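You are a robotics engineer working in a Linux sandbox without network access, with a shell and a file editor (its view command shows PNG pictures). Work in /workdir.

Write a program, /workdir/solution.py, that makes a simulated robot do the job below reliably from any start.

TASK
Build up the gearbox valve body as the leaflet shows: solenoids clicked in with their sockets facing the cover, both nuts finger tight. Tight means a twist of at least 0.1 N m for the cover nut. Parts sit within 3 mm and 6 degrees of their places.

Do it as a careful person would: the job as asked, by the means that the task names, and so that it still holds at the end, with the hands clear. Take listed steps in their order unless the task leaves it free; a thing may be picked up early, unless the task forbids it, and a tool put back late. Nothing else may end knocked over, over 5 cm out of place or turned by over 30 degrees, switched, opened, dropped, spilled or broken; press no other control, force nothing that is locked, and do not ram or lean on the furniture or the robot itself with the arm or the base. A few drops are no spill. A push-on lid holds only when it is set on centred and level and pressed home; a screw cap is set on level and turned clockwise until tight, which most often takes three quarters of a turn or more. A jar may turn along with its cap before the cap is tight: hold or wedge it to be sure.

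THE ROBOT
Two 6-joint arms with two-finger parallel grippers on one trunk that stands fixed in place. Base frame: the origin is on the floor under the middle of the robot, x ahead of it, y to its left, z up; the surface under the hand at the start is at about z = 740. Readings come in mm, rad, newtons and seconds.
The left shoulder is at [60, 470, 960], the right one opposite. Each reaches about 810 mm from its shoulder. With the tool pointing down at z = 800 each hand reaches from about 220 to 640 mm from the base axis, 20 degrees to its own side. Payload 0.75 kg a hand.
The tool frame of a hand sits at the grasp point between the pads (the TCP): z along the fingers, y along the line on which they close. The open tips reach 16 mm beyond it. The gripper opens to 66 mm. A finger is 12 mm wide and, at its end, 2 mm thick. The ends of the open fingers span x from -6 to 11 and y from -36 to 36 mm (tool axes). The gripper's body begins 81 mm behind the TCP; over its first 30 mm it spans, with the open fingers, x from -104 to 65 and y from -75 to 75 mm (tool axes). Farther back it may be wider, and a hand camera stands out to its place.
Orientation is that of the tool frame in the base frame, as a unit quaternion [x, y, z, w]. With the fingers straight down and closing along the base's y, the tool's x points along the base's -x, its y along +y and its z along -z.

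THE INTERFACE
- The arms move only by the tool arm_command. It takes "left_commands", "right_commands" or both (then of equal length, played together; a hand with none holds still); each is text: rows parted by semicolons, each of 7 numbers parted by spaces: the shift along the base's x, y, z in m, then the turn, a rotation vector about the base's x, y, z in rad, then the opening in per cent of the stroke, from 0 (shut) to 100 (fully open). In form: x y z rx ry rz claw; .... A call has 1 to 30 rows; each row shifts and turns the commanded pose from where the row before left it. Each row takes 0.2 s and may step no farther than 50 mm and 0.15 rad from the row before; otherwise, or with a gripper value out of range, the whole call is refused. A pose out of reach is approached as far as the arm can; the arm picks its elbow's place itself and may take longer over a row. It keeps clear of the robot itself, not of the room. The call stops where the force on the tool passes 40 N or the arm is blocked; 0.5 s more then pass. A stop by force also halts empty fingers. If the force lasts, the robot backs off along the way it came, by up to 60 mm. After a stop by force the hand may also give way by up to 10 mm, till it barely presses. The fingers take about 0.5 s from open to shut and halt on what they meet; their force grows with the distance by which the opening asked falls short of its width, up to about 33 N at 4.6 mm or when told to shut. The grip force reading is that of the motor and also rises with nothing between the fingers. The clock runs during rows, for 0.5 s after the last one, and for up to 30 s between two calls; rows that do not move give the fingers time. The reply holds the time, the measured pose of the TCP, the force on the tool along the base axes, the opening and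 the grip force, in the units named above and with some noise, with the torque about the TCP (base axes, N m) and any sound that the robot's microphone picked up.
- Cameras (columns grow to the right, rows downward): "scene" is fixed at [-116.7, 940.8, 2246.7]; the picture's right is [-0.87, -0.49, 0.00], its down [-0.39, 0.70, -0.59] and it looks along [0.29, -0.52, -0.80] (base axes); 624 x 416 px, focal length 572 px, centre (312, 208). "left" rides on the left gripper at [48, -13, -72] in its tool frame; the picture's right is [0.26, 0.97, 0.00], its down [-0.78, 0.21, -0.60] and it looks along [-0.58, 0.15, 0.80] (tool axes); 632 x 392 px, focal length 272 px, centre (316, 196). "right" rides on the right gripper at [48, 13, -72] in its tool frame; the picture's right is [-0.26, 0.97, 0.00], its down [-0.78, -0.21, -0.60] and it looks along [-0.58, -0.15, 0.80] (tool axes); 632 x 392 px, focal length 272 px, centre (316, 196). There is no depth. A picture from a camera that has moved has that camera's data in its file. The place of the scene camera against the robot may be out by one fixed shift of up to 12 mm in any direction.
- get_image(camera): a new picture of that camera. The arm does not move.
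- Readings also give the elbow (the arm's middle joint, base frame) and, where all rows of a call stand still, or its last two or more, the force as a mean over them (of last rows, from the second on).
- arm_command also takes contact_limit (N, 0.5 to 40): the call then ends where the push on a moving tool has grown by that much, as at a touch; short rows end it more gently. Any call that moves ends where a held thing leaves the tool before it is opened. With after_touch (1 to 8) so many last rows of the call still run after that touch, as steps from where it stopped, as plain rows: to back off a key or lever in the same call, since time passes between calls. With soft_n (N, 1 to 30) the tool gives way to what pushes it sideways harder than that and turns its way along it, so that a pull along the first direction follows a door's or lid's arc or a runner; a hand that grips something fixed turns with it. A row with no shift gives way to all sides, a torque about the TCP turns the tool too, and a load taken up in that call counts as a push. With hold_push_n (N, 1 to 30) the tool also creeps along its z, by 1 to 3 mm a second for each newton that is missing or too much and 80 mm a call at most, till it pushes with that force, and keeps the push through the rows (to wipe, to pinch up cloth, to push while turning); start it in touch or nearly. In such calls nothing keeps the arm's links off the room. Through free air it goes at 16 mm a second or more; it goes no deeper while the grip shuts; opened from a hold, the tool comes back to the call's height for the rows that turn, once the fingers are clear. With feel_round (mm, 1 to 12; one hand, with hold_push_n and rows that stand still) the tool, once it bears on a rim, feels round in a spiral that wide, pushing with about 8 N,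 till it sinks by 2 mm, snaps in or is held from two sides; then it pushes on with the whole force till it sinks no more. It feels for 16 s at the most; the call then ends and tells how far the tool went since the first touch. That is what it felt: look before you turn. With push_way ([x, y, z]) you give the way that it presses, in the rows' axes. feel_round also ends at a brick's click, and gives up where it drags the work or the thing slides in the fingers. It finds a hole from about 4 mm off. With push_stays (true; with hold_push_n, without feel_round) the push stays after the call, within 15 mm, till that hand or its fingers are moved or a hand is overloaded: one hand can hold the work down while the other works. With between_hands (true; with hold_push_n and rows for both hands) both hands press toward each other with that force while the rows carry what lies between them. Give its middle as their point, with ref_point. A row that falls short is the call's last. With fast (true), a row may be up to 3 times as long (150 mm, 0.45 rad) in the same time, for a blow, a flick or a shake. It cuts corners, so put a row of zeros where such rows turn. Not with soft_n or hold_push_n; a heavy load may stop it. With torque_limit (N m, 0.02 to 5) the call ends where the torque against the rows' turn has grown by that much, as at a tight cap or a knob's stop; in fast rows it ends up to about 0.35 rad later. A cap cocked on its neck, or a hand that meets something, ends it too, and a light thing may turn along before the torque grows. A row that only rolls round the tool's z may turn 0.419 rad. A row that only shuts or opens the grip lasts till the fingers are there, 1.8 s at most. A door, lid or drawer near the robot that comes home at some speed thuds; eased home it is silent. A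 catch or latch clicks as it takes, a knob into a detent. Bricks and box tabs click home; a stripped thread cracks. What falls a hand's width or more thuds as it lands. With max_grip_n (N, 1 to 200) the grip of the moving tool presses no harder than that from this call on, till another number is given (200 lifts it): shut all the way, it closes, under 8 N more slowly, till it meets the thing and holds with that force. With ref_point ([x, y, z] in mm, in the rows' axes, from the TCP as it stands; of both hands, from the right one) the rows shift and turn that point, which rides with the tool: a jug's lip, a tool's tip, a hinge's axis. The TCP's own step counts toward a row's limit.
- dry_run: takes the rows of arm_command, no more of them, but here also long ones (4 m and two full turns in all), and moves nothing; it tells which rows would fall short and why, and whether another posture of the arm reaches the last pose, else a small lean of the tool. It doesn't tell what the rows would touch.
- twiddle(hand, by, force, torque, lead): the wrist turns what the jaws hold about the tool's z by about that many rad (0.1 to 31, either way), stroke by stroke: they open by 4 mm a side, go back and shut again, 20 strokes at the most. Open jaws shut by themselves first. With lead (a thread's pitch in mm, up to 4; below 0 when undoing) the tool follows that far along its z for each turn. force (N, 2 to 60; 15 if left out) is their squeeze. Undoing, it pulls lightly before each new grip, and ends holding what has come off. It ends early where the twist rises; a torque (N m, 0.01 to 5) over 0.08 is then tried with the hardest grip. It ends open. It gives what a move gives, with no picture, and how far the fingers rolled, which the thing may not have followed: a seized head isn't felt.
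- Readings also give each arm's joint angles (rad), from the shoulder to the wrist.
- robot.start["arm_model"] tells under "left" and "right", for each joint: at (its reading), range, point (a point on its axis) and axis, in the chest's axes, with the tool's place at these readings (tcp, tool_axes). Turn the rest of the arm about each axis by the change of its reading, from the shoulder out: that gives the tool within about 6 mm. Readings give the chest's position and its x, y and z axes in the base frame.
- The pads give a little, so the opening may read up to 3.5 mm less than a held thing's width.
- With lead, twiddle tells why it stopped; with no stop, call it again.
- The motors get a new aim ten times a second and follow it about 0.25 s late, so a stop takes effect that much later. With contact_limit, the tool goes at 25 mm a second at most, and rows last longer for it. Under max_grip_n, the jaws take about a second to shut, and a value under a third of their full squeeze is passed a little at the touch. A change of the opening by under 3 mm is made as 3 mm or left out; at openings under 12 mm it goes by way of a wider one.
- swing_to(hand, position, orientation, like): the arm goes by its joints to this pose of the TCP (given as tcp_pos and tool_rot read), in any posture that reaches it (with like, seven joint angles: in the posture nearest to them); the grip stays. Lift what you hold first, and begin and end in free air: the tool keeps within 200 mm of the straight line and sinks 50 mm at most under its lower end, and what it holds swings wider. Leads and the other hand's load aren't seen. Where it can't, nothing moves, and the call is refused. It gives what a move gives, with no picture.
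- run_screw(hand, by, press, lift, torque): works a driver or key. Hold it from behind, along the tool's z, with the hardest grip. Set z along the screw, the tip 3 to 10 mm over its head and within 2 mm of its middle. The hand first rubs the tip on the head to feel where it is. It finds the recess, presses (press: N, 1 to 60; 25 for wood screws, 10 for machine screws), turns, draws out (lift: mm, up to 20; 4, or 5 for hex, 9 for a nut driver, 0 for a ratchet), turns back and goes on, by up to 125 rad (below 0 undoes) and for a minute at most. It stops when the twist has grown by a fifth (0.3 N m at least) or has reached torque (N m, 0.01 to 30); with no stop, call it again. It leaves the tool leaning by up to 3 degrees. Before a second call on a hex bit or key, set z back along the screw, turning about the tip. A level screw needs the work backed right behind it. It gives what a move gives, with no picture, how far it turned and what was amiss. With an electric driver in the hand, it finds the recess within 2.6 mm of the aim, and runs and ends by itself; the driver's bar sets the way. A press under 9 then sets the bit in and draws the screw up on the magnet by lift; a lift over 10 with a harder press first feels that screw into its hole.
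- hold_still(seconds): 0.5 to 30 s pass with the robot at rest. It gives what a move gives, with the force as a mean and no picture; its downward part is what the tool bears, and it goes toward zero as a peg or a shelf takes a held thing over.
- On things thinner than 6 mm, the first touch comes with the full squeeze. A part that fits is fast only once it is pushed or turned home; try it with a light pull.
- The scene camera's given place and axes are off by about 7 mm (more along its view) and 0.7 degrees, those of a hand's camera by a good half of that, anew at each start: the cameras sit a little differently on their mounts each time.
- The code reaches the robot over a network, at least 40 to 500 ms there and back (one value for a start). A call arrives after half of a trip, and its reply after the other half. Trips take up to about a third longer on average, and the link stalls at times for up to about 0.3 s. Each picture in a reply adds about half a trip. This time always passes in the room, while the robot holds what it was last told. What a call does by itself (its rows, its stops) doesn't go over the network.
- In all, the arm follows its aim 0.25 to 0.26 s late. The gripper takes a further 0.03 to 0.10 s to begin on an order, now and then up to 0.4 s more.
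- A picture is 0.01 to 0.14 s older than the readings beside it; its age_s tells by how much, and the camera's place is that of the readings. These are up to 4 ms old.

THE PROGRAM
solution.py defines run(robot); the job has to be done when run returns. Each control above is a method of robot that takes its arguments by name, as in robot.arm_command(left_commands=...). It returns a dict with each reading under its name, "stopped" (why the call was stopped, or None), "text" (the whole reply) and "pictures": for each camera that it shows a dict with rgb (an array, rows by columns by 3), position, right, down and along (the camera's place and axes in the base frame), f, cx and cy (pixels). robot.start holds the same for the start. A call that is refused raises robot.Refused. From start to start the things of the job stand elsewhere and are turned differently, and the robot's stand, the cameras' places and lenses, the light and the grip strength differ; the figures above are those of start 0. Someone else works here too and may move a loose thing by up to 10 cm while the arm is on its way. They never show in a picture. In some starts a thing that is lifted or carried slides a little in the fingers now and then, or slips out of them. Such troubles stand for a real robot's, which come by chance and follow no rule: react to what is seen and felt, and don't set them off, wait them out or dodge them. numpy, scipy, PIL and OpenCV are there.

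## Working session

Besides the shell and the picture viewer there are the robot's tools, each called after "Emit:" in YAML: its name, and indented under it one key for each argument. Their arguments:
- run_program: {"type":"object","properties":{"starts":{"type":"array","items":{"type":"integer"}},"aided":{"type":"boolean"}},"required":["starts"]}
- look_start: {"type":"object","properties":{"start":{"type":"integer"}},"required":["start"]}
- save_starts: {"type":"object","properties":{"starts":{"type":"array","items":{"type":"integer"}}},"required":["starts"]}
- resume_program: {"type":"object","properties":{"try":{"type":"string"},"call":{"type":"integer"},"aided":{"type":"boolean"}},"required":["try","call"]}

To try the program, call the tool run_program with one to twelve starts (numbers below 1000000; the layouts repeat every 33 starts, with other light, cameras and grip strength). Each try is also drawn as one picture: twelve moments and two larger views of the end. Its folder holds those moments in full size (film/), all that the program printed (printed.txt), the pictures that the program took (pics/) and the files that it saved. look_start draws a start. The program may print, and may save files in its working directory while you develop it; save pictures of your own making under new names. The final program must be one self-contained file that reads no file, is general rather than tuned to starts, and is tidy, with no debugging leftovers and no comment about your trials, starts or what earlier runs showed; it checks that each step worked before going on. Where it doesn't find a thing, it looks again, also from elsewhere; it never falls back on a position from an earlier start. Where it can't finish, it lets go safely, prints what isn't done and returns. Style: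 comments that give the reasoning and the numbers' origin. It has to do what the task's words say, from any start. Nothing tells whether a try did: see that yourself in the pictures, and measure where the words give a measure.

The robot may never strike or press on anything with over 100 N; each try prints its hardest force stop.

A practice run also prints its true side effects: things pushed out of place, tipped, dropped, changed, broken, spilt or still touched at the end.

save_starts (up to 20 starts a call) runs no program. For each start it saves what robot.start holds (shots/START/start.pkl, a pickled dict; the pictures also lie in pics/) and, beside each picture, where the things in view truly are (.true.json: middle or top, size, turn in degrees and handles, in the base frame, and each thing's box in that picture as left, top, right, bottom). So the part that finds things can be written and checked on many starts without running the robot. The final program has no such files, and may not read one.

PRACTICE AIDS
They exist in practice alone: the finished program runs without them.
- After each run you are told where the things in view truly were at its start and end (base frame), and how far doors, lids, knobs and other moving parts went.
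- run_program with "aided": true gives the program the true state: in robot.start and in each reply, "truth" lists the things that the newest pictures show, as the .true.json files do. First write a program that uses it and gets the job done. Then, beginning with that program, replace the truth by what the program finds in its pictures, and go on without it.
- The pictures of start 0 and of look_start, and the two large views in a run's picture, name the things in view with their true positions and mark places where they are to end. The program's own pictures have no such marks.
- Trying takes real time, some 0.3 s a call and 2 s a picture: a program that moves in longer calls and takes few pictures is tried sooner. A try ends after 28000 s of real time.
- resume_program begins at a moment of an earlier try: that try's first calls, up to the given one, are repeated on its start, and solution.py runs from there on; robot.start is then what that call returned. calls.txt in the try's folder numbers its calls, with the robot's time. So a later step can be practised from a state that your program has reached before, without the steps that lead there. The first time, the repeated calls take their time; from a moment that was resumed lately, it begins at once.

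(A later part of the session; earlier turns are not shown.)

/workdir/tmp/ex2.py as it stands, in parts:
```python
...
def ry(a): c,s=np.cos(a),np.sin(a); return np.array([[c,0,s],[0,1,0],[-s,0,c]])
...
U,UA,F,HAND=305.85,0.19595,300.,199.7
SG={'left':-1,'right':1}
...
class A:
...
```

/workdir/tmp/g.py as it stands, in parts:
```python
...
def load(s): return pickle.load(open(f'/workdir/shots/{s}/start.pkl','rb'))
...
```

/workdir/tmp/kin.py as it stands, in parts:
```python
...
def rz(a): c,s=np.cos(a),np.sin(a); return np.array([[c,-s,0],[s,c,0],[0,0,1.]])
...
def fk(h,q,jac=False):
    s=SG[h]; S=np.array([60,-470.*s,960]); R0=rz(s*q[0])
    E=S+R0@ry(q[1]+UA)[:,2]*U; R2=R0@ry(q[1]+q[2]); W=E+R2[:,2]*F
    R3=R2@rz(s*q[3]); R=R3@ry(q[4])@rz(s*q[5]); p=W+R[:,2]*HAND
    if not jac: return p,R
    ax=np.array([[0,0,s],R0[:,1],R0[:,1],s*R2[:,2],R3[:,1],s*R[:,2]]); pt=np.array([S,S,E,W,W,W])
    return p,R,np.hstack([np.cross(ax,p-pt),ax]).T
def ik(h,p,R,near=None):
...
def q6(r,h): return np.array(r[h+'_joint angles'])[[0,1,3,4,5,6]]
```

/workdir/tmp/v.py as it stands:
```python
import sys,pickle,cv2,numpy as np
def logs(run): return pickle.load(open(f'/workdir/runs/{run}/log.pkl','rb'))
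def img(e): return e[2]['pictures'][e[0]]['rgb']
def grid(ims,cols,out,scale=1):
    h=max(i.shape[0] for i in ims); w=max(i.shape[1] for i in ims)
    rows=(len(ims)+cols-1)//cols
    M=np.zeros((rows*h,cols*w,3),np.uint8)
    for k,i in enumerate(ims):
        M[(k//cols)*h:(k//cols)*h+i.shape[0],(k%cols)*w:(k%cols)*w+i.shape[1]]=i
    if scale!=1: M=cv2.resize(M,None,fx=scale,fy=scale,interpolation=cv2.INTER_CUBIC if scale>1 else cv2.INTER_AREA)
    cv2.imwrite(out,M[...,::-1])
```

View /workdir/tmp/a.png

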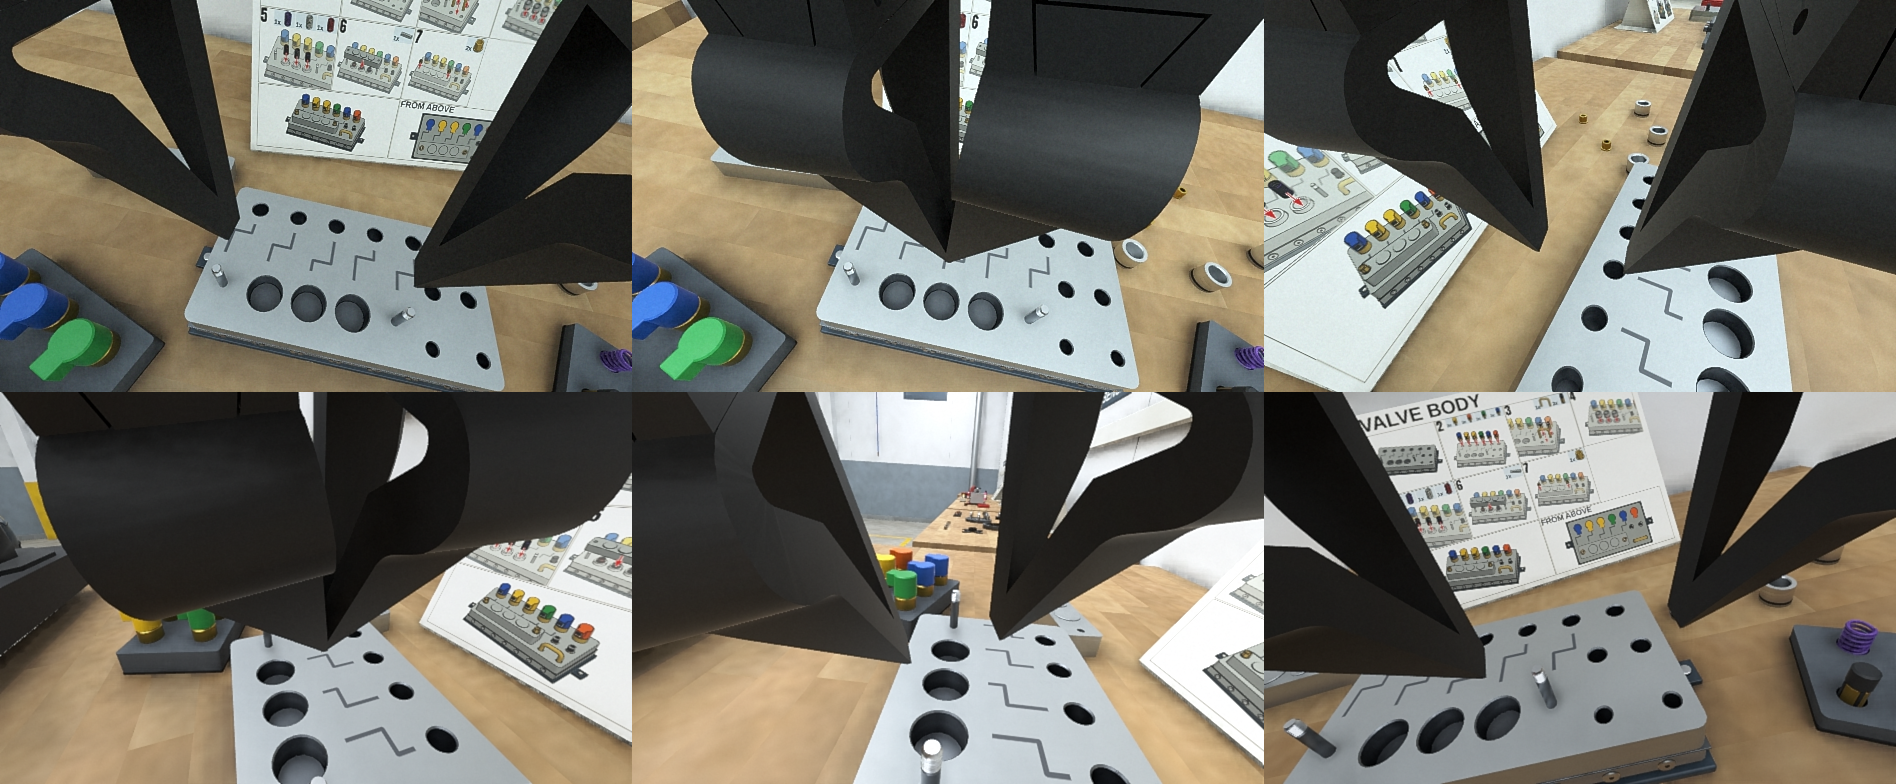

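```bash
cd /workdir/tmp; cat > an3.py <<'E'
from kin import *; from v import *; from g import load
from scipy.optimize import least_squares
np.set_printoptions(suppress=True,linewidth=200,precision=1)
for s in (0,7,14,18):
    L=logs(f'007_start{s}')
    for h in ('left','right'):
        D=[];C=[];Q=[];prev=q6(load(s),h)
        for e in L:
            if e[0]=='press' and e[1]==h: break
            if e[0]=='move' and e[1]==h:
                if abs(e[3]-prev).max()>0: D.append(e[3]-prev);C.append(e[3]);Q.append(q6(e[2],h))
                prev=e[3]
        D=np.array(D);C=np.array(C);Q=np.array(Q); ok=abs(D)>.06
        def res(x):
            qc=np.array([ik(h,fk(h,c)[0]+x[:3],fk(h,c)[1]@Rot.from_rotvec(x[3:6]/1000).as_matrix(),c) for c in C])
            return ((qc-Q)*1000-x[6:12]*np.sign(D)-x[12:18])*ok
        x=least_squares(lambda x:np.r_[res(x).ravel(),x*.01],np.zeros(18)).x
        print(s,h,'dp',x[:3],'dR',x[3:6],'w',x[6:12],'b',x[12:],'res',res(x).std(0))
        if s==0 and h=='left':
            for r,d,q in zip(res(x),D,Q): print(r,(d*10).round(1),(q*10).round(0))
E
python3 an3.py; grep -c NOTE ../runs/007_start0/printed.txt;  grep NOTE ../runs/007_start0/printed.txt | grep -v "N'\]$" | head
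```

```text
0 left dp [-1.2 -1.2  8.8] dR [ 18.2 -10.5   2.2] w [ 0.6 12.9  5.1  1.5  2.   4.1] b [  3.1 -23.3  -3.6   0.1   0.7   2.2] res [2.1 2.4 3.1 3.7 2.2 4.9]
[ 3.7  3.1 -7.2  0.   0.  -3.2] [-1.8  2.5 -2.3 -0.  -0.3 -3.5] [ 7.  6. 11.  0. 15.  6.]
[-2.9  1.6 -1.4  3.9  1.  -8. ] [ -1.2  -1.4   4.8   1.5  -5.3 -10.9] [ 6.  4. 16.  2. 10. -5.]
[-0.  -0.6 -2.7  0.6  2.4  1. ] [-0.5  4.4 -8.4 -1.   5.  -4.6] [  6.   9.   7.   1.  15. -10.]
[-4.4 -4.4  2.9 -0.  -2.1  1.4] [ 2.7 -2.3  4.3 -0.4 -0.7  8.1] [ 8.  7. 11.  0. 14. -2.]
[-3.   2.9 -0.4  9.3 -2.3 -5.4] [-2.5 -4.2  7.1  3.5 -7.  -9. ] [  6.   2.  18.   4.   7. -11.]
[ 0.   2.  -4.4 -1.7  0.  -0.2] [ 0.4  0.9 -1.2  1.8 -0.2  1.3] [  6.   3.  17.   6.   7. -10.]
[ 2.7  0.   0.  -4.3  0.   4.7] [ 1.9  0.3 -0.  -7.  -0.  13.8] [ 8.  3. 18. -1.  7.  4.]
[ 0.6 -3.5  5.6  4.1 -2.7 -5. ] [-1.4  4.4 -7.3  2.8  4.6 -5.3] [ 7.  8. 10.  1. 11. -1.]
[-0.  -3.5 -3.3 -0.7  3.6  0.7] [-0.4 -1.3  1.2 -1.   1.1 -5.3] [ 6.  7. 11.  0. 13. -6.]
[-0.1 -0.  -2.3  1.8 -3.  -5. ] [ 1.9  0.1  1.1 -2.1 -1.8 16.4] [ 8.  7. 13. -2. 11. 10.]
[-0.5  0.1 -2.8 -5.   2.6  7.6] [ -1.8  -1.9   3.2   2.5  -1.7 -11.4] [ 6.  5. 16.  1.  9. -1.]
[ -0.    2.7  -1.7   6.9   3.5 -10.2] [-0.2 -3.6  4.9 -1.  -3.6 -3.5] [ 6.  1. 20. -0.  6. -5.]
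[ 3.1  1.4 -4.   2.3  3.8 -1.7] [ 1.3  3.5 -4.5  2.6  1.8 17.4] [ 8.  4. 16.  2.  7. 13.]
[ 1.8 -1.7  2.6  3.7 -2.7 -3.9] [ 0.7  1.4 -2.4 -0.7  1.8 -5.9] [ 8.  6. 14.  2.  9.  7.]
[ 1.  -1.9  0.1 -2.5 -2.3 -0.2] [ 1.1  2.6 -6.1 -2.2  2.9 17.6] [ 9.  9.  7. -1. 12. 25.]
[ 2.3 -3.8  4.1 -3.   1.5  6. ] [ -3.6  -3.6   7.4   0.7  -0.8 -24. ] [ 6.  5. 15.  0. 11.  0.]
[ 0.6  5.1  1.6 -8.   2.4  8. ] [-1.2 -5.3  7.2  2.2 -4.4 -1.4] [ 5. -0. 22.  3.  7. -1.]
[-1.8 -0.   5.6 -0.  -0.   7.5] [ -3.7   0.1  -0.9  -0.3   0.5 -14.5] [  1.  -0.  21.   2.   8. -16.]
[-3.5 -1.2  1.7 -1.7  1.4 -1.5] [ 3.1  4.8 -7.2 -2.   5.1  2.7] [  4.   5.  14.   0.  13. -13.]
[ 2.3  0.1  2.7 -3.6  0.9  5.3] [ 2.  -3.5  5.6  2.1 -3.7  4.4] [ 6.  1. 19.  2.  9. -9.]
[-0.  -1.5  2.5 -3.3 -2.7  4.8] [ -0.2   2.4  -3.3  -2.2   1.4 -10.5] [  6.   3.  16.  -0.  11. -19.]
[ 1.  -0.9  0.4 -0.  -0.9 -3.6] [-1.4  4.  -6.1  0.   2.7  4. ] [  4.   8.  10.  -0.  13. -15.]
[-0.  -0.7  1.   1.7 -1.2 -2.2] [-0.3 -3.5  5.5  1.3 -2.3  7.4] [ 4.  4. 16.  1. 11. -8.]
[-2.9  1.2 -0.  -0.5 -1.6  3. ] [ 5.7  0.6 -0.6 -1.1 -1.2  7.4] [10.  4. 15.  0.  9. -0.]
[-0.   3.8 -0.5 -0.  -1.6 -0. ] [ 0.   1.8  1.  -0.  -2.8  0. ] [10.  6. 16.  0.  7. -0.]
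0 right dp [0.7 2.4 5.7] dR [-12.9  -5.1  -0.6] w [ 0.  13.1  9.5  2.7  4.3  4. ] b [  0.8 -17.5  -8.    2.1  -1.    0.4] res [2.  6.8 4.2 3.1 3.3 4. ]
7 left dp [-0.  -0.2 12.4] dR [ 19.5 -13.    0.4] w [ 0.6 12.5  7.   2.   2.2  3.3] b [  0.5 -20.8 -10.2   1.    1.2   0.5] res [1.9 4.4 4.  3.1 2.4 4. ]
7 right dp [2.6 1.6 6. ] dR [ -8.2 -14.4   2.9] w [ 0.8 11.   7.6  4.3  2.4  4.6] b [ -0.9 -16.8  -9.3   1.4  -0.   -2.2] res [1.1 5.6 4.7 2.9 3.9 3.1]
14 left dp [-1.2 -0.  10.6] dR [ 18.2 -10.3   0.2] w [ 1.1 10.5  6.1  1.7  2.5  3.5] b [  1.4 -21.2  -5.5   1.1  -0.    1.4] res [2.2 3.2 2.6 3.3 2.6 3.9]
14 right dp [0.4 3.8 7.5] dR [ -9.1 -10.7  -0.2] w [ 0.9 11.9  7.8  3.6  2.8  3.5] b [  4.7 -22.3  -8.6  -0.    2.2   1. ] res [1.7 6.6 5.8 3.5 4.1 3.1]
18 left dp [-0.7 -1.  10.3] dR [ 19.1 -12.    0.3] w [ 0.5 12.6  8.7  2.2  4.7  2.8] b [  3.5 -21.9  -9.    0.6   2.4   2.2] res [2.4 4.1 4.3 3.4 3.  4. ]
18 right dp [2.1 2.3 7.4] dR [ -7.8 -10.   -1.7] w [ 0.4 12.9  8.2  2.6  3.4  2.2] b [  6.1 -19.8 -11.2  -0.5  -0.3   2.4] res [2.7 6.5 9.2 3.2 5.8 3.7]
79
NOTE ['stops so far: 1, the hardest at 40 N', 'stopped in row 3 (left hand): the force on the tool passed its limit at 40 N (the readings are from after the stop); the commanded pose is now the measured one']
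NOTE ['stops so far: 2, the hardest at 40 N', 'stopped in row 3 (right hand): the force on the tool passed its limit at 40 N (the readings are from after the stop); the commanded pose is now the measured one']
```

```bash
cd /workdir/tmp; python3 - <<'E'
from v import *
L=logs('007_start14'); P=[e for e in L if e[0] in('left','right')]
z=lambda im,x,y,w=160,h=110:cv2.resize(im[::-1,::-1][y:y+h,x:x+w],None,fx=4,fy=4,interpolation=cv2.INTER_CUBIC)
L=logs('005_start0')
grid([z(img(P[3]),280,280),z(img(P[3]),420,260),z(img(P[25]),260,270),z(img(L[23]),300,260),z(img(L[8]),140,240),z(img(L[18]),230,270),z(img(L[21]),300,240),z(img(L[21]),150,270),z(img(L[10]),100,270)],3,'a.png')
E
```

```text
(no output)
```

View /workdir/tmp/a.png

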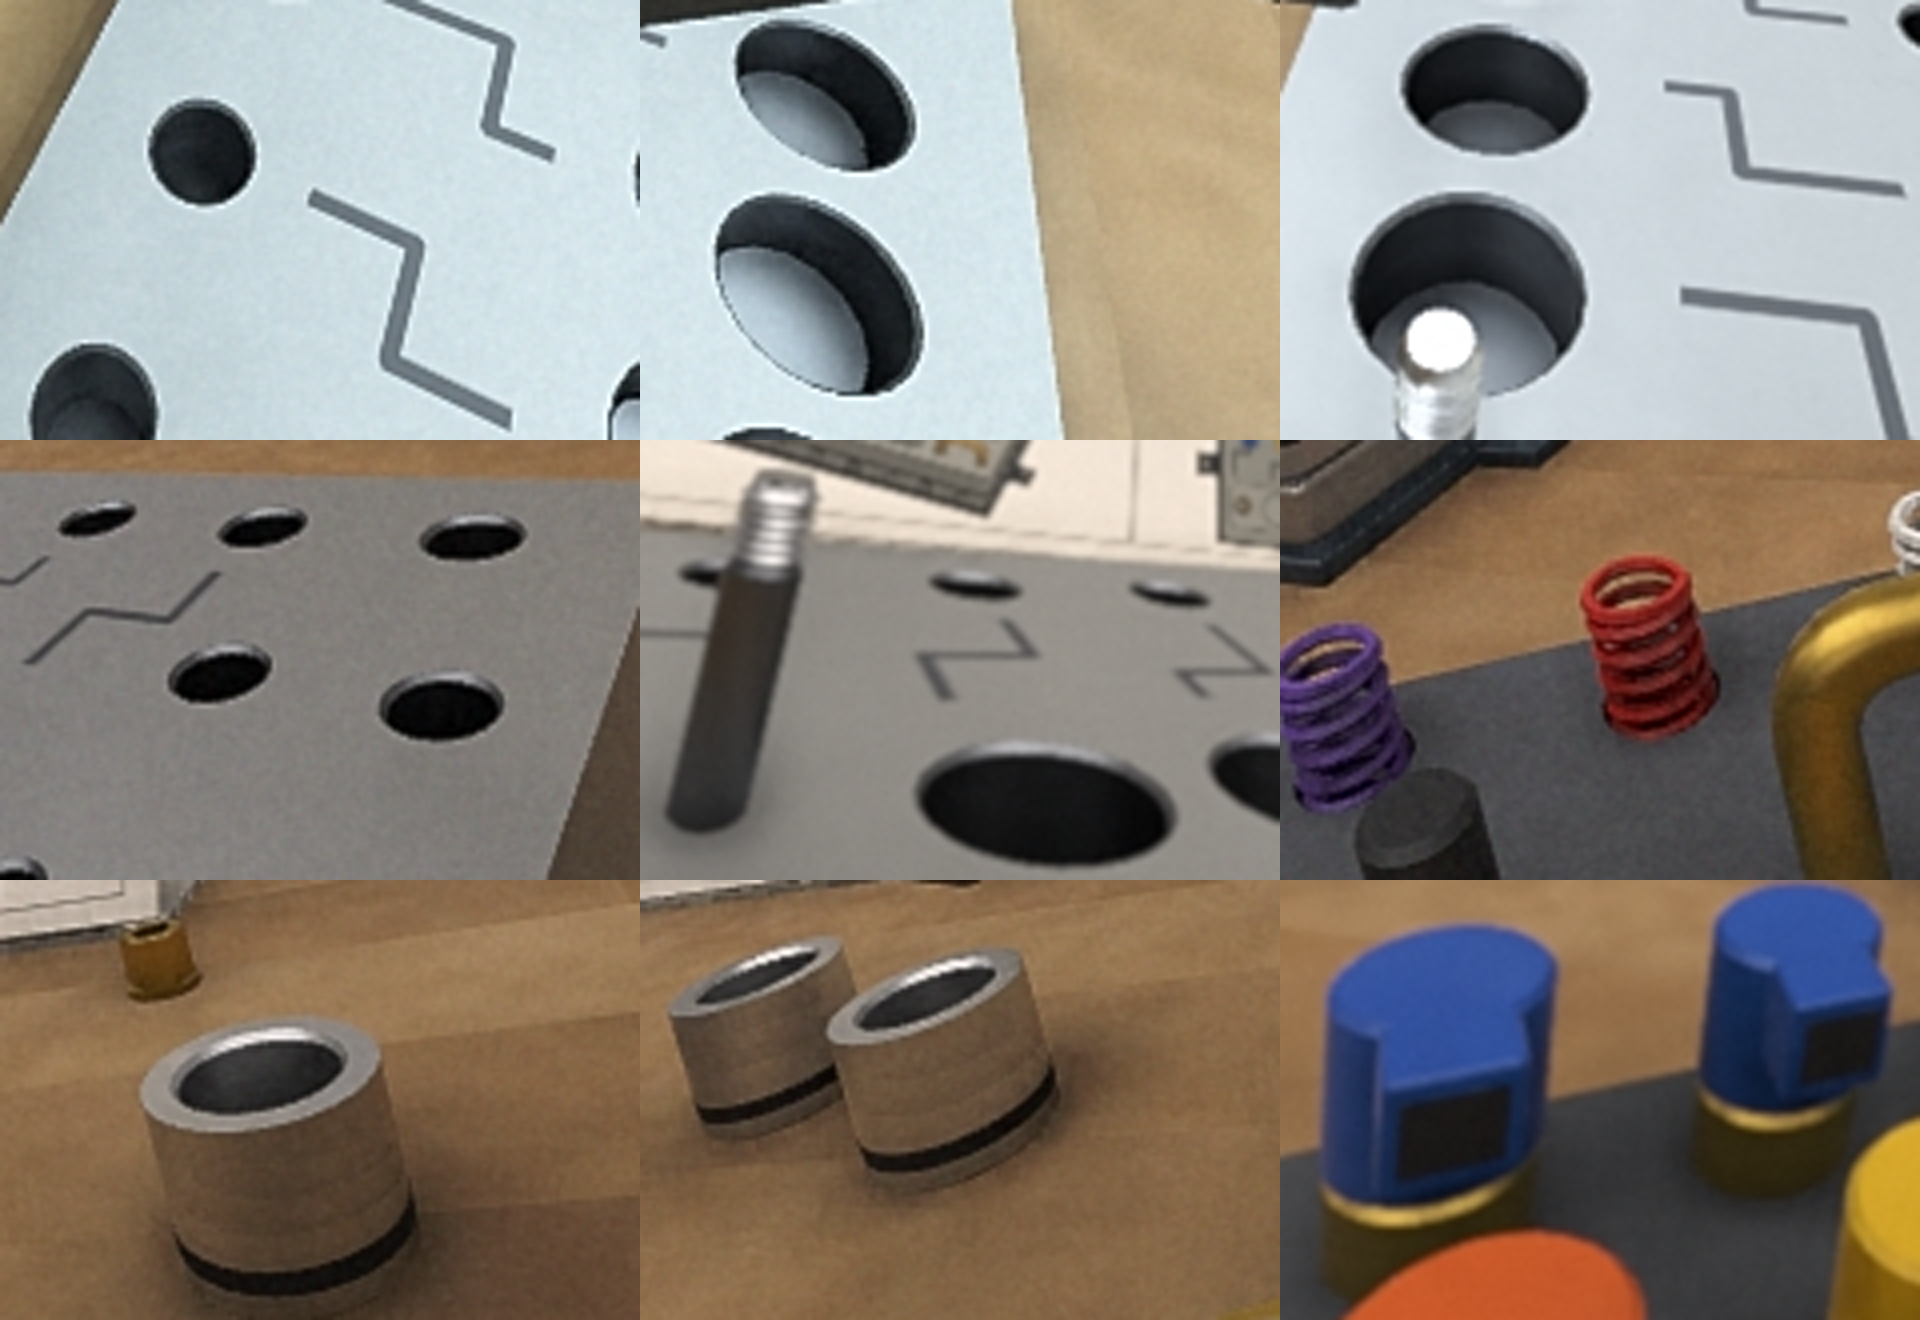

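```bash
cd /workdir/tmp; cat > vis.py <<'E'
import numpy as np, cv2
from kin import *
def rv(w): return cv2.Rodrigues(np.asarray(w,float))[0]
def logr(R): return Rot.from_matrix(R).as_rotvec()
TH=dict(x0=-70,x1=75,hy=135.,sy0=105,sp=42,sx=49.7,sr=8.6,by0=75,bp=40,bx=-34.7,br=16.3,cy0=-80,cp=35,cx=0,cr=7.5,py0=-76,pp=44,px=-49.7,pr=6.2,goff=18,gm0=20,gm1=13,gm2=6,gy=105,gw=1.2)
def model(t=TH):
    P=[];N=[];K=[]
    def circ(x,y,r,n):
        a=np.arange(n)*2*np.pi/n; d=np.stack([np.cos(a),np.sin(a),0*a],1)
        P.append(d*r+[x,y,0]);N.append(d);K.append(np.ones(n))
    def line(a,b,n,k,w=0):
        a=np.array([*a,0.]);b=np.array([*b,0.]);s=(np.arange(n)+.5)/n
        d=(b-a)/np.linalg.norm(b-a); m=np.array([-d[1],d[0],0])
        for g in ((1,-1) if w else (1,)):
            P.append(a+np.outer(s,b-a)+g*w*m); N.append(np.tile(g*m,(n,1)));K.append(np.full(n,k))
    for i in range(6): circ(t['sx'],t['sy0']-i*t['sp'],t['sr'],20)
    for i in range(3): circ(t['bx'],t['by0']-i*t['bp'],t['br'],32)
    for i in range(2): circ(t['cx'],t['cy0']-i*t['cp'],t['cr'],20); circ(t['px'],t['py0']-i*t['pp'],t['pr'],16)
    x0,x1,hy=t['x0'],t['x1'],t['hy']
    line((x1,-hy+12),(x1,hy-12),40,2);line((x0,hy-12),(x0,-hy+12),40,2);line((x1-12,hy),(x0+12,hy),24,2);line((x0+12,-hy),(x1-12,-hy),24,2)
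    for i in range(5):
        y=t['gy']-i*t['sp']; m=t['gm%d'%(i%3)]; w=t['gw']
        line((29,y),(m+3,y),[2,4,6][i%3],0,w); line((m,y+3),(m,y+t['goff']-3),5,0,w); line((m-3,y+t['goff']),(-2,y+t['goff']),[6,4,2][i%3],0,w)
    return np.vstack(P),np.vstack(N),np.concatenate(K)
def pr(R,p,f,X):
    d=(X-p)@R; z=np.maximum(d[...,2:],1); return d[...,:2]/z*f+[315.5,195.5]
def normals(R,p,f,P,N):
    uv=pr(R,p,f,P); t=pr(R,p,f,P+np.cross(N,[0,0,1])*.1)-uv; t/=np.linalg.norm(t,axis=1,keepdims=True)+1e-9
    n=np.stack([-t[:,1],t[:,0]],1); sc=((pr(R,p,f,P+N*.1)-uv)*n).sum(1)*10; return uv,n*np.sign(sc)[:,None],abs(sc)
def samp(I,pts): return cv2.remap(I,pts[...,0].astype(np.float32),pts[...,1].astype(np.float32),cv2.INTER_LINEAR,borderValue=np.nan)
def measure(I,R,p,f,M,rng):
    P,N,K=M; uv,n,sc=normals(R,p,f,P,N); t=n[:,::-1]*[1,-1]
    s=np.arange(-rng-3,rng+3.01,.5); pts=uv[:,None]+n[:,None]*s[None,:,None]
    prof=sum(samp(I,pts+t[:,None]*o) for o in (-1,0,1))/3
    g=np.zeros_like(prof); g[:,2:-2]=(prof[:,4:]-prof[:,:-4]+prof[:,3:-1]-prof[:,1:-3])/3; g=np.nan_to_num(g)
    pk=np.zeros_like(g); pk[:,1:-1]=np.where((g[:,1:-1]>=g[:,2:])&(g[:,1:-1]>=g[:,:-2]),g[:,1:-1],0); pk[:,abs(s)>rng]=0
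    j=np.clip((pk*np.exp(-.5*(s/rng)**2)).argmax(1),1,len(s)-2); i=np.arange(len(P))
    a,b,c=g[i,j-1],pk[i,j],g[i,j+1]; off=s[j]+.5*np.clip(.5*(a-c)/(a-2*b+c-1e-9),-1,1)
    br=prof[i,np.clip(j+6,0,len(s)-1)]
    v=p-P; v/=np.linalg.norm(v,axis=1,keepdims=True)
    ok=(b>.04*br+2)&(sc>.5)&((K!=1)|((v*N).sum(1)>-.1))&(((P-p)@R)[:,2]>20)
    if ok.sum()>5: ok&=br>.7*np.nanpercentile(br[ok],70)
    return uv+n*off[:,None],n,ok
def solve(R,p,f,P,q,n,c,it=4):
    for _ in range(it):
        d=(P-p)@R; r=((d[:,:2]/d[:,2:]*f+[315.5,195.5]-q)*n).sum(1)
        g=np.c_[n,-(n*d[:,:2]).sum(1)/d[:,2]]*(f/d[:,2:]); g=g@R.T
        J=np.c_[np.cross(g,P-p),-g]; w=1/(1+(r/c)**2)
        x=-np.linalg.solve((J*w[:,None]).T@J+np.diag([30]*3+[1e-3]*3),(J*w[:,None]).T@r); R=rv(x[:3])@R; p=p+x[3:]
    return R,p,r
def fit(I,R,p,f,M,rs=(12,8,5,3,2)):
    for rng in rs:
        q,n,ok=measure(I,R,p,f,M,rng)
        if ok.sum()<12: return R,p,q,n,ok,np.ones(1)*9
        R,p,r=solve(R,p,f,M[0][ok],q[ok],n[ok],rng/5)
    return R,p,q,n,ok,r
def lock(I,R,p,f,M,span=44):
    L=cv2.GaussianBlur(np.log(I+20),(0,0),2.); G=np.stack([cv2.Sobel(L,-1,1,0),cv2.Sobel(L,-1,0,1)],-1)/8
    G/=np.linalg.norm(G,axis=2,keepdims=True)+.02; G=np.pad(G,((100,100),(100,100),(0,0)))
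    P,N,K=M; P,N=P[K>0],N[K>0]; d=np.arange(-span,span+1,3); C=[]
    for roll in np.radians(np.arange(-7.5,7.6,2.5)):
        R1=R@rz(roll); uv,n,sc=normals(R1,p,f,P,N); k=(abs(uv-[316,196])<[350,230]).all(1); u=np.round(uv[k]).astype(int)+100
        S=(G[u[:,1,None,None]+d[:,None],u[:,0,None,None]+d[None,:]]*n[k][:,None,None]).sum((0,3))
        for i,j in np.argwhere((S==cv2.dilate(S,np.ones((5,5))))): C.append((S[i,j],R1@rv([d[i]/f*.9,-d[j]/f*.9,0])))
    best=None
    for _,R1 in sorted(C,key=lambda c:-c[0])[:8]:
        o=fit(I,R1,p,f,M); sc=(abs(o[5])<.7).sum()
        if best is None or sc>best[0]: best=(sc,)+o
    return best
def camof(pic): return Rot.from_matrix(np.stack([pic['right'],pic['down'],pic['along']],1)).as_matrix(),np.array(pic['position'],float)
E
cat > an4.py <<'E'
from vis import *; from v import *; import time
np.set_printoptions(suppress=True,linewidth=200,precision=2)
M=model(); V=[]
for s,B in ((0,(478,87)),(7,(485,-30)),(14,(490,85)),(18,(490,85))):
    L=logs(f'007_start{s}'); pb=np.array([*B,790.])
    for e in L:
        if e[0] not in ('left','right'): continue
        pic=e[2]['pictures'][e[0]]; R,p=camof(pic); p=p-pb; I=pic['rgb'][...,2].astype(np.float32); t=time.time()
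        sc,R1,p1,q,n,ok,r=lock(I,R,p,pic['f'],M)
        V.append(dict(s=s,h=e[0],I=I,f=pic['f'],R=R1,p=p1,R0=R,p0=p+pb,q=q6(e[3],e[0]),sc=sc,pb=pb))
        if s==14: print(s,e[0],sc,ok.sum(),'%.2f'%np.median(abs(r)),p1-p,np.degrees(logr(R1@R.T)),q6(e[3],e[0]),'%.2f'%(time.time()-t))
print([v['sc'] for v in V])
pickle.dump(V,open('V4.pkl','wb'))
E
OMP_NUM_THREADS=1 python3 an4.py | sed 's/np.int64//g'
```

```text
14 left 361 365 0.15 [-7.73  3.03  0.52] [-6.13 -1.28  5.31] [0.72 0.55 1.08 0.01 1.5  0.55] 0.20
14 left 288 293 0.16 [-7.77  3.    0.28] [-6.07 -1.27  5.37] [0.72 0.56 1.08 0.01 1.5  0.55] 0.20
14 left 161 173 0.17 [-6.74 -0.38  0.18] [-5.6  -2.02  7.33] [ 0.56  0.39  1.62  0.17  0.97 -0.55] 0.19
14 left 170 189 0.20 [-7.47  1.42 -1.43] [-6.18 -1.55  5.67] [ 0.52  0.79  0.84  0.07  1.45 -0.99] 0.19
14 left 329 332 0.15 [-8.94 -1.64 -3.51] [-5.93 -1.07  6.22] [ 0.8   0.59  1.26  0.03  1.38 -0.19] 0.19
14 left 253 260 0.15 [-7.34  1.51  3.53] [-5.34 -1.58  8.1 ] [ 0.53  0.18  1.91  0.37  0.73 -1.1 ] 0.19
14 left 267 275 0.16 [-3.57  4.51  4.88] [-5.07 -0.51  8.36] [ 0.58  0.24  1.82  0.56  0.7  -0.99] 0.18
14 left 355 366 0.13 [-6.62  0.78  4.19] [-7.27 -0.14  6.09] [ 0.78  0.26  1.83 -0.15  0.65  0.42] 0.20
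14 left 227 267 0.32 [-3.23  1.88  2.59] [-6.22 -0.76  6.53] [ 0.64  0.69  1.15  0.14  1.09 -0.11] 0.17
14 left 225 244 0.21 [-7.04 -0.28 -0.22] [-6.14 -1.35  6.22] [ 0.6   0.61  1.22  0.04  1.23 -0.63] 0.19
14 left 271 298 0.26 [-5.76  2.8   4.59] [-6.73 -0.39  5.82] [ 0.8   0.59  1.36 -0.19  1.01  1.03] 0.18
14 left 167 178 0.13 [-5.69  0.31  0.41] [-5.97 -2.09  7.18] [ 0.61  0.42  1.64  0.08  0.89 -0.14] 0.19
14 left 188 192 0.13 [-8.5  -1.44  2.2 ] [-6.5  -1.87  7.04] [ 0.58  0.06  2.09  0.    0.56 -0.51] 0.19
14 left 320 337 0.20 [-1.7  10.5   6.88] [-5.9  -0.2   7.44] [0.73 0.38 1.7  0.22 0.68 1.28] 0.18
14 left 138 140 0.09 [-2.01  3.59  6.01] [-5.92  0.19  7.19] [0.81 0.51 1.48 0.17 0.85 0.68] 0.19
14 left 198 206 0.15 [-11.42  12.01   7.21] [-7.21  1.44  4.7 ] [ 0.93  0.74  0.93 -0.09  1.13  2.48] 0.18
14 left 239 255 0.19 [-5.23  0.74 -0.43] [-5.64 -2.14  6.68] [0.58 0.5  1.48 0.02 1.13 0.04] 0.18
14 left 88 117 0.20 [-14.    -4.03  20.41] [-1.77 -3.9   8.25] [ 0.35  0.11  1.99  0.07  0.82 -0.55] 0.19
14 left 168 170 0.12 [-2.39  2.59  1.76] [-5.17 -2.17  7.94] [ 0.45 -0.05  2.2   0.26  0.7  -0.12] 0.18
14 left 157 161 0.15 [-9.47  5.79  3.07] [-4.64 -3.87  7.51] [ 0.09 -0.04  2.1   0.21  0.79 -1.55] 0.19
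14 left 24 25 0.11 [ 31.51 -20.31 -14.15] [  3.17 -10.49   0.53] [ 0.51 -0.    2.13 -0.53  0.7  -0.89] 0.17
14 left 235 244 0.14 [-10.18   0.89  -4.3 ] [-5.92 -2.98  6.12] [ 0.4   0.45  1.38  0.01  1.28 -1.28] 0.19
14 left 263 275 0.14 [-8.91 -2.12 -0.56] [-5.65 -1.75  7.61] [ 0.59  0.11  1.94  0.22  0.91 -0.85] 0.19
14 left 265 280 0.18 [-15.14   2.22  -1.08] [-6.57 -1.81  6.39] [ 0.58  0.34  1.61 -0.02  1.07 -1.89] 0.20
14 right 207 211 0.20 [-5.05 15.79 -5.34] [-1.44  0.15 -1.76] [ 0.81  0.82  0.89  0.34  0.98 -0.85] 0.17
14 right 199 210 0.22 [-8.01 14.91 -4.74] [-1.94  0.45 -1.55] [ 0.78  0.88  0.85  0.48  1.02 -1.36] 0.15
14 right 312 322 0.11 [ 2.79 10.29 -9.16] [-0.4  -1.85 -2.03] [ 0.99  0.64  1.17 -0.22  1.01  0.93] 0.20
14 right 344 353 0.14 [ 1.38 12.63 -9.  ] [-0.48 -1.31 -2.09] [ 1.02  0.7   1.01 -0.1   0.99  0.6 ] 0.21
14 right 215 231 0.26 [-5.   16.13 -6.4 ] [-1.42 -0.05 -1.65] [ 0.86  0.85  0.94  0.37  0.89 -0.71] 0.17
14 right 247 255 0.19 [-2.49 16.21 -4.48] [-0.68 -0.39 -1.68] [ 0.82  0.61  1.24  0.01  0.75 -0.46] 0.18
14 right 132 132 0.09 [  3.28  10.15 -10.99] [-1.14 -1.55 -2.43] [ 0.94  0.8   0.84 -0.03  1.42  0.56] 0.20
14 right 170 176 0.16 [-2.14 14.3  -9.51] [-1.64 -1.9  -2.94] [ 0.83  1.05  0.43 -0.01  1.61 -0.15] 0.20
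14 right 292 309 0.21 [-0.6  15.12 -6.53] [-0.66 -0.32 -1.28] [ 0.83  0.63  1.32  0.16  0.64 -0.18] 0.18
14 right 156 162 0.11 [-2.5  16.27 -7.63] [-2.11 -0.68 -2.1 ] [ 0.78  0.7   1.05  0.27  1.17 -0.36] 0.18
14 right 269 280 0.19 [-4.93 15.16 -8.83] [-1.01 -1.68 -2.6 ] [ 0.99  0.88  0.7  -0.07  1.39 -0.52] 0.19
14 right 294 302 0.12 [ 3.67 11.26 -6.6 ] [-0.03 -1.26 -1.79] [ 0.99  0.7   1.13 -0.33  0.84  0.95] 0.18
14 right 207 219 0.11 [-0.4  14.08 -9.27] [-0.83 -0.87 -1.66] [0.9  0.6  1.28 0.15 0.82 0.09] 0.18
14 right 260 282 0.15 [-5.92 16.33 -6.54] [-0.41 -0.86 -1.8 ] [ 0.87  0.72  1.09 -0.32  0.88 -1.13] 0.18
14 right 166 173 0.12 [-5.54 13.75 -3.91] [-1.32  0.78 -1.49] [ 0.31  0.52  1.46  0.29  0.86 -1.93] 0.18
14 right 83 83 0.08 [-9.15 13.18 -2.32] [-1.41  0.55 -1.49] [ 0.5   0.21  1.88  0.25  0.67 -2.08] 0.18
14 right 84 95 0.11 [-2.87 17.36 -8.53] [-1.31 -0.76 -1.52] [ 0.64  0.15  2.02  0.14  0.8  -0.99] 0.19
14 right 37 39 0.11 [-2.59 12.25 -9.29] [-0.04  1.36 -1.12] [ 0.1  -0.08  2.2   0.37  0.74 -2.03] 0.19
14 right 0 1 9.00 [0. 0. 0.] [ 3.7   7.39 -0.01] [ 0.28 -0.25  2.42  0.47  0.5  -1.36] 0.12
14 right 61 61 0.11 [-2.62 13.31 -2.64] [-1.37  0.69 -1.36] [ 0.47  0.25  1.93  0.41  0.75 -0.99] 0.18
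14 right 30 31 0.06 [ -1.52  15.81 -16.  ] [ 0.61 -0.05 -0.55] [ 0.06 -0.07  2.31  0.51  0.68 -1.86] 0.17
14 right 0 0 9.00 [0. 0. 0.] [-6.2   3.33  6.89] [ 0.39  0.08  2.15  0.43  0.69 -0.91] 0.12
[(332), (336), (165), (187), (331), (253), (255), (342), (224), (228), (250), (180), (211), (326), (124), (257), (196), (137), (94), (302), (131), (275), (290), (121), (246), (222), (342), (355), (248), (244), (263), (155), (278), (295), (244), (319), (323), (262), (159), (0), (109), (169), (17), (19), (115), (46), (165), (287), (258), (268), (290), (216), (294), (240), (161), (233), (238), (126), (264), (216), (252), (227), (88), (28), (53), (231), (78), (155), (220), (28), (298), (185), (222), (176), (199), (175), (288), (241), (175), (166), (236), (295), (178), (219), (238), (19), (127), (204), (41), (58), (59), (94), (361), (288), (161), (170), (329), (253), (267), (355), (227), (225), (271), (167), (188), (320), (138), (198), (239), (88), (168), (157), (24), (235), (263), (265), (207), (199), (312), (344), (215), (247), (132), (170), (292), (156), (269), (294), (207), (260), (166), (83), (84), (37), (0), (61), (30), (0), (350), (342), (143), (208), (308), (228), (226), (321), (186), (263), (292), (146), (247), (321), (176), (333), (261), (85), (259), (178), (34), (214), (301), (19), (200), (211), (212), (169), (306), (257), (299), (130), (252), (206), (263), (305), (213), (233), (161), (26), (122), (192), (0), (25), (83), (15)]
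```

```bash
cd /workdir/tmp; cat > an5.py <<'E'
from vis import *; from v import *
from scipy.optimize import least_squares
np.set_printoptions(suppress=True,linewidth=200,precision=2)
V=[v for v in pickle.load(open('V4.pkl','rb')) if v['sc']>140]
th=dict(TH); free=[k for k in th if k not in('sp','gm0','gy')]
for it in range(3):
    M=model(th); P0=M[0]; D=[(model({**th,k:th[k]+.01})[0]-P0)/.01 for k in free]; H=np.zeros((len(free),)*2); g=np.zeros(len(free)); rr=[]
    for v in V:
        v['R'],v['p'],q,n,ok,r=fit(v['I'],v['R'],v['p'],v['f'],M,(3,2)); R,p,f=v['R'],v['p'],v['f']; P=P0[ok]; n=n[ok]
        d=(P-p)@R; r=((d[:,:2]/d[:,2:]*f+[315.5,195.5]-q[ok])*n).sum(1); G=(np.c_[n,-(n*d[:,:2]).sum(1)/d[:,2]]*(f/d[:,2:]))@R.T
        J=np.c_[np.cross(G,P-p),-G]; A=np.stack([(G*x[ok]).sum(1) for x in D],1); w=np.sqrt(1/(1+(r/.4)**2))*np.minimum(1,160/d[:,2])**2
        J=J*w[:,None];A=A*w[:,None];rw=r*w; A=A-J@np.linalg.lstsq(J,A,rcond=None)[0]; H+=A.T@A; g+=A.T@rw; rr.append(np.median(abs(r)))
    x=-np.linalg.solve(H,g)
    for k,d in zip(free,x): th[k]+=d
    print(np.mean(rr).round(3),{k:round(float(v),2) for k,v in th.items()})
pickle.dump((V,th),open('V5.pkl','wb'))
E
cat > an6.py <<'E'
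from vis import *; from v import *
from scipy.optimize import least_squares
np.set_printoptions(suppress=True,linewidth=200,precision=2)
V,th=pickle.load(open('V5.pkl','rb'))
def grav(h,q):
    p,R,J=fk(h,q,True); ax=J[3:].T; S=np.array([60,-470.*SG[h],960]); R0=rz(SG[h]*q[0]); E=S+R0@ry(q[1]+UA)[:,2]*U; W=p-R[:,2]*HAND
    pts=[S,S,E,W,W,W]; ms=[((S+E)/2,.8,1),((E+W)/2,.7,2),(W+R[:,2]*90,1.,5)]
    return np.array([sum(ax[j]@np.cross(c-pts[j],[0,0,-9.8*m])/1000 for c,m,k in ms if k>=j) for j in range(6)])
for s in (0,7,14,18):
  for h in ('left','right'):
    W=[v for v in V if v['s']==s and v['h']==h and v['sc']>180]
    for v in W:
        v['g']=grav(h,v['q']); p,R=fk(h,v['q']); v['mR']=R.T@v['R0']; v['mp']=R.T@(v['p0']-p)
    mR=Rot.from_matrix([v['mR'] for v in W]).mean().as_matrix(); mp=np.mean([v['mp'] for v in W],0)
    for mode in (0,1,2):
        def res(x):
            o=[]
            for v in W:
                q=ik(h,v['p0']-v['R0']@mR.T@mp,v['R0']@mR.T,v['q'])
                p,R=fk(h,q+x[:6]*.01+(x[16:22]*.01*v['g'] if mode else 0)); Rc=R@rv(x[6:9]*.01)@mR; pc=p+R@(mp+x[9:12])
                Rb=rz(x[15]*.01)@(rv([x[22]*.01,x[23]*.01,0]) if mode==2 else np.eye(3)); pv=Rb@v['p']+v['pb']+x[12:15]; Rv=Rb@v['R']
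                tip=np.array([0,0,130.])
                o.append(np.r_[pv+Rv@tip-pc-Rc@tip,np.degrees(logr(Rv@Rc.T))])
            return np.array(o)
        pri=np.r_[[5]*6,[.5]*3,[4]*3,[50,50,10,5],[3]*6,3,3]
        x=least_squares(lambda x:np.r_[(res(x)/[.5,.5,.5,.15,.15,.15]).ravel(),x/pri],np.zeros(24),loss='soft_l1').x
        print(s,h,len(W),'off',x[:6].round(1),'cR',x[6:9].round(1),'cp',x[9:12].round(1),'body',(x[12:15]+W[0]['pb']).round(1),x[[15,22,23]].round(1),'g',x[16:22].round(2),'res',res(x).std(0))
print(mR.round(4).tolist(),mp)
E
export OMP_NUM_THREADS=1; python3 an5.py; python3 an6.py
```

```text
0.18 {'x0': -69.42, 'x1': 74.89, 'hy': 135.14, 'sy0': 105.06, 'sp': 42.0, 'sx': 49.79, 'sr': 8.83, 'by0': 75.16, 'bp': 40.03, 'bx': -34.25, 'br': 16.09, 'cy0': -79.99, 'cp': 35.03, 'cx': 0.58, 'cr': 7.85, 'py0': -76.0, 'pp': 44.06, 'px': -49.25, 'pr': 6.13, 'goff': 17.98, 'gm0': 20.0, 'gm1': 13.0, 'gm2': 5.97, 'gy': 105.0, 'gw': 1.36}
0.099 {'x0': -69.33, 'x1': 74.83, 'hy': 135.18, 'sy0': 105.07, 'sp': 42.0, 'sx': 49.83, 'sr': 8.91, 'by0': 75.18, 'bp': 40.04, 'bx': -34.18, 'br': 16.05, 'cy0': -80.0, 'cp': 35.05, 'cx': 0.78, 'cr': 8.01, 'py0': -76.0, 'pp': 44.09, 'px': -49.18, 'pr': 6.13, 'goff': 17.98, 'gm0': 20.0, 'gm1': 13.0, 'gm2': 5.97, 'gy': 105.0, 'gw': 1.38}
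0.096 {'x0': -69.31, 'x1': 74.8, 'hy': 135.19, 'sy0': 105.07, 'sp': 42.0, 'sx': 49.86, 'sr': 8.95, 'by0': 75.19, 'bp': 40.04, 'bx': -34.16, 'br': 16.04, 'cy0': -79.99, 'cp': 35.06, 'cx': 0.83, 'cr': 8.05, 'py0': -75.99, 'pp': 44.09, 'px': -49.16, 'pr': 6.12, 'goff': 17.97, 'gm0': 20.0, 'gm1': 13.0, 'gm2': 5.98, 'gy': 105.0, 'gw': 1.39}
0 left 17 off [ 0.4  0.2  0.3 -1.3 -2.7  1.4] cR [-0.2 -0.3 -0. ] cp [-0.7 -0.1 -0.6] body [496.   80.5 790.6] [-0.1  0.   0. ] g [0. 0. 0. 0. 0. 0.] res [0.19 0.18 0.45 0.09 0.16 0.06]
0 left 17 off [ 0.5 -0.3 -0.6 -1.3 -2.7  1.4] cR [-0.2 -0.3 -0. ] cp [-0.6 -0.1 -0.4] body [495.4  80.8 791. ] [-0.2  0.   0. ] g [-0.    0.03  0.32  0.34  0.    0.  ] res [0.21 0.15 0.43 0.09 0.15 0.06]
0 left 17 off [ 0.5  0.6 -0.5 -1.2 -2.7  1.4] cR [-0.2 -0.2 -0. ] cp [-0.7 -0.1 -0.4] body [494.2  81.4 786.1] [-0.1  0.5  0.8] g [ 0.    0.02  0.25  0.53  0.07 -0.  ] res [0.21 0.15 0.43 0.08 0.15 0.06]
0 right 13 off [-0.4  0.2  0.1  4.3 -3.1  1.7] cR [-0.5  0.6  0. ] cp [ 3.2  0.2 -9.1] body [492.2  87.4 789.7] [1.1 0.  0. ] g [0. 0. 0. 0. 0. 0.] res [0.11 0.13 0.11 0.03 0.03 0.02]
0 right 13 off [-0.4  0.1 -0.2  4.3 -3.1  1.8] cR [-0.5  0.6  0. ] cp [ 3.2  0.2 -8.6] body [492.1  87.4 789.2] [1.1 0.  0. ] g [-0.    0.    0.1   0.32  0.09  0.  ] res [0.1  0.13 0.11 0.03 0.03 0.02]
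0 right 13 off [-0.3  0.1  0.   4.4 -3.1  1.8] cR [-0.5  0.6  0. ] cp [ 3.3  0.2 -8.6] body [491.9  87.5 789.4] [1.1 0.1 0.1] g [-0.    0.    0.05  0.32  0.12  0.  ] res [0.1  0.13 0.11 0.02 0.03 0.02]
7 left 15 off [-0.3  0.9 -0.6  1.5  6.3 -3.5] cR [0.4 0.1 0. ] cp [-2.7  0.4  1. ] body [479.8 -22.5 790.6] [-0.4  0.   0. ] g [0. 0. 0. 0. 0. 0.] res [0.15 0.2  0.35 0.08 0.07 0.04]
7 left 15 off [-0.3  0.9 -1.3  1.5  6.3 -3.5] cR [0.4 0.1 0. ] cp [-2.8  0.4  1.4] body [479.6 -22.4 790.3] [-0.4  0.   0. ] g [ 0.   -0.02  0.22  0.53 -0.2   0.  ] res [0.14 0.21 0.34 0.07 0.06 0.05]
7 left 15 off [-0.3  0.4 -0.8  1.7  6.4 -3.5] cR [0.4 0.1 0. ] cp [-2.7  0.4  1.1] body [479.6 -23.  793.9] [-0.3 -0.4 -0.2] g [ 0.   -0.01  0.09  0.42 -0.25  0.  ] res [0.15 0.23 0.28 0.05 0.06 0.05]
7 right 11 off [-0.3 -0.1  0.4  1.5 -5.4 -0.5] cR [ 0.2  0.5 -0. ] cp [-4.8 -0.   6.6] body [500.7 -18.5 791.7] [0.5 0.  0. ] g [0. 0. 0. 0. 0. 0.] res [0.25 0.3  0.41 0.08 0.14 0.05]
7 right 11 off [-0.3  0.  -0.8  1.5 -5.4 -0.4] cR [ 0.2  0.4 -0. ] cp [-4.7  0.1  6.7] body [500.3 -19.  791.7] [0.5 0.  0. ] g [ 0.   -0.04  0.37  0.29 -0.66  0.  ] res [0.27 0.28 0.28 0.08 0.15 0.05]
7 right 11 off [-0.3  0.2 -0.9  1.6 -5.4 -0.4] cR [ 0.1  0.4 -0. ] cp [-4.7  0.2  6.6] body [499.8 -19.1 790.9] [0.4 0.  0.2] g [ 0.   -0.05  0.42  0.41 -0.51 -0.  ] res [0.27 0.3  0.24 0.08 0.15 0.04]
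14 left 16 off [-1.1 -0.4 -0.2  7.6 -7.5  6.1] cR [-0.5 -0.2 -0.1] cp [-4.2  3.8 -1. ] body [503.4  71.2 793.1] [-1.1  0.   0. ] g [0. 0. 0. 0. 0. 0.] res [0.13 0.36 0.41 0.05 0.11 0.07]
14 left 16 off [-1.2 -0.3 -1.9  7.7 -7.5  6. ] cR [-0.5 -0.2 -0.1] cp [-4.2  3.8 -0.6] body [503.2  71.4 792.6] [-1.1  0.   0. ] g [-0.   -0.03  0.48  0.8  -0.27  0.  ] res [0.18 0.28 0.4  0.05 0.09 0.08]
14 left 16 off [-1.2 -0.6 -2.4  7.3 -7.7  6. ] cR [-0.6 -0.3 -0.1] cp [-4.2  3.8 -0.2] body [504.8  71.8 794.4] [-1.1  0.1 -0.7] g [-0.   -0.04  0.64  0.66 -0.3  -0.  ] res [0.19 0.21 0.18 0.05 0.07 0.05]
14 right 11 off [ 0.6  1.3 -1.  -3.8  0.7  5.3] cR [-0.1 -0.4  0. ] cp [-6.1 -1.6  5.3] body [495.3  76.9 790.2] [0. 0. 0.] g [0. 0. 0. 0. 0. 0.] res [0.12 0.1  0.26 0.03 0.05 0.03]
14 right 11 off [ 0.6  1.3 -0.3 -3.8  0.7  5.3] cR [-0.1 -0.3  0. ] cp [-6.1 -1.6  5.1] body [495.2  76.8 790.4] [0. 0. 0.] g [-0.    0.   -0.18 -0.09 -0.12  0.  ] res [0.12 0.09 0.24 0.04 0.05 0.03]
14 right 11 off [ 0.7  0.8  0.1 -3.4  0.6  5.5] cR [-0.2 -0.4  0. ] cp [-6.1 -1.3  4.9] body [493.3  77.4 791.8] [-0.2  0.4  0.4] g [ 0.    0.01 -0.18 -0.03  0.15  0.  ] res [0.08 0.12 0.13 0.03 0.03 0.02]
18 left 17 off [  1.3   0.8  -0.6  -7.2  -6.8 -14.7] cR [ 0.2 -0.   0. ] cp [-4.4  4.8  3.8] body [509.5  86.3 791.8] [0.5 0.  0. ] g [0. 0. 0. 0. 0. 0.] res [0.13 0.25 0.36 0.06 0.1  0.05]
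18 left 17 off [  1.4   0.4  -0.9  -7.2  -6.9 -14.7] cR [ 0.3 -0.1  0. ] cp [-4.4  4.8  4.3] body [509.1  86.6 791.7] [0.5 0.  0. ] g [0.   0.02 0.14 0.54 0.13 0.  ] res [0.15 0.27 0.36 0.05 0.09 0.05]
18 left 17 off [  1.4  -0.2  -0.8  -7.   -6.8 -14.7] cR [ 0.3 -0.1  0. ] cp [-4.3  4.8  4.4] body [509.1  85.7 794.6] [ 0.6 -0.5 -0.2] g [ 0.    0.02  0.14  0.38  0.11 -0.  ] res [0.17 0.26 0.3  0.05 0.08 0.04]
18 right 13 off [-0.2  0.3 -0.3  1.   3.7 -1.7] cR [ 0.1 -0.3 -0. ] cp [-1.7 -0.6  4.4] body [484.8  81.3 791.2] [0. 0. 0.] g [0. 0. 0. 0. 0. 0.] res [0.17 0.19 0.22 0.07 0.08 0.03]
18 right 13 off [-0.2  0.5 -0.1  1.   3.7 -1.7] cR [ 0.1 -0.3 -0. ] cp [-1.7 -0.6  4.9] body [485.   81.4 790.4] [0. 0. 0.] g [ 0.   -0.01 -0.06  0.35  0.23  0.  ] res [0.18 0.17 0.21 0.06 0.08 0.03]
18 right 13 off [-0.2 -0.   0.1  0.9  3.7 -1.7] cR [ 0.1 -0.4 -0. ] cp [-1.7 -0.6  4.7] body [485.5  81.9 794.1] [ 0.   0.4 -0.4] g [ 0.   -0.01 -0.1   0.13  0.16  0.  ] res [0.17 0.17 0.2  0.04 0.08 0.03]
[[-0.2581, -0.7748, -0.5771], [0.9661, -0.2067, -0.1546], [0.0005, -0.5974, 0.8019]] [ 49.26  13.16 -72.84]
```

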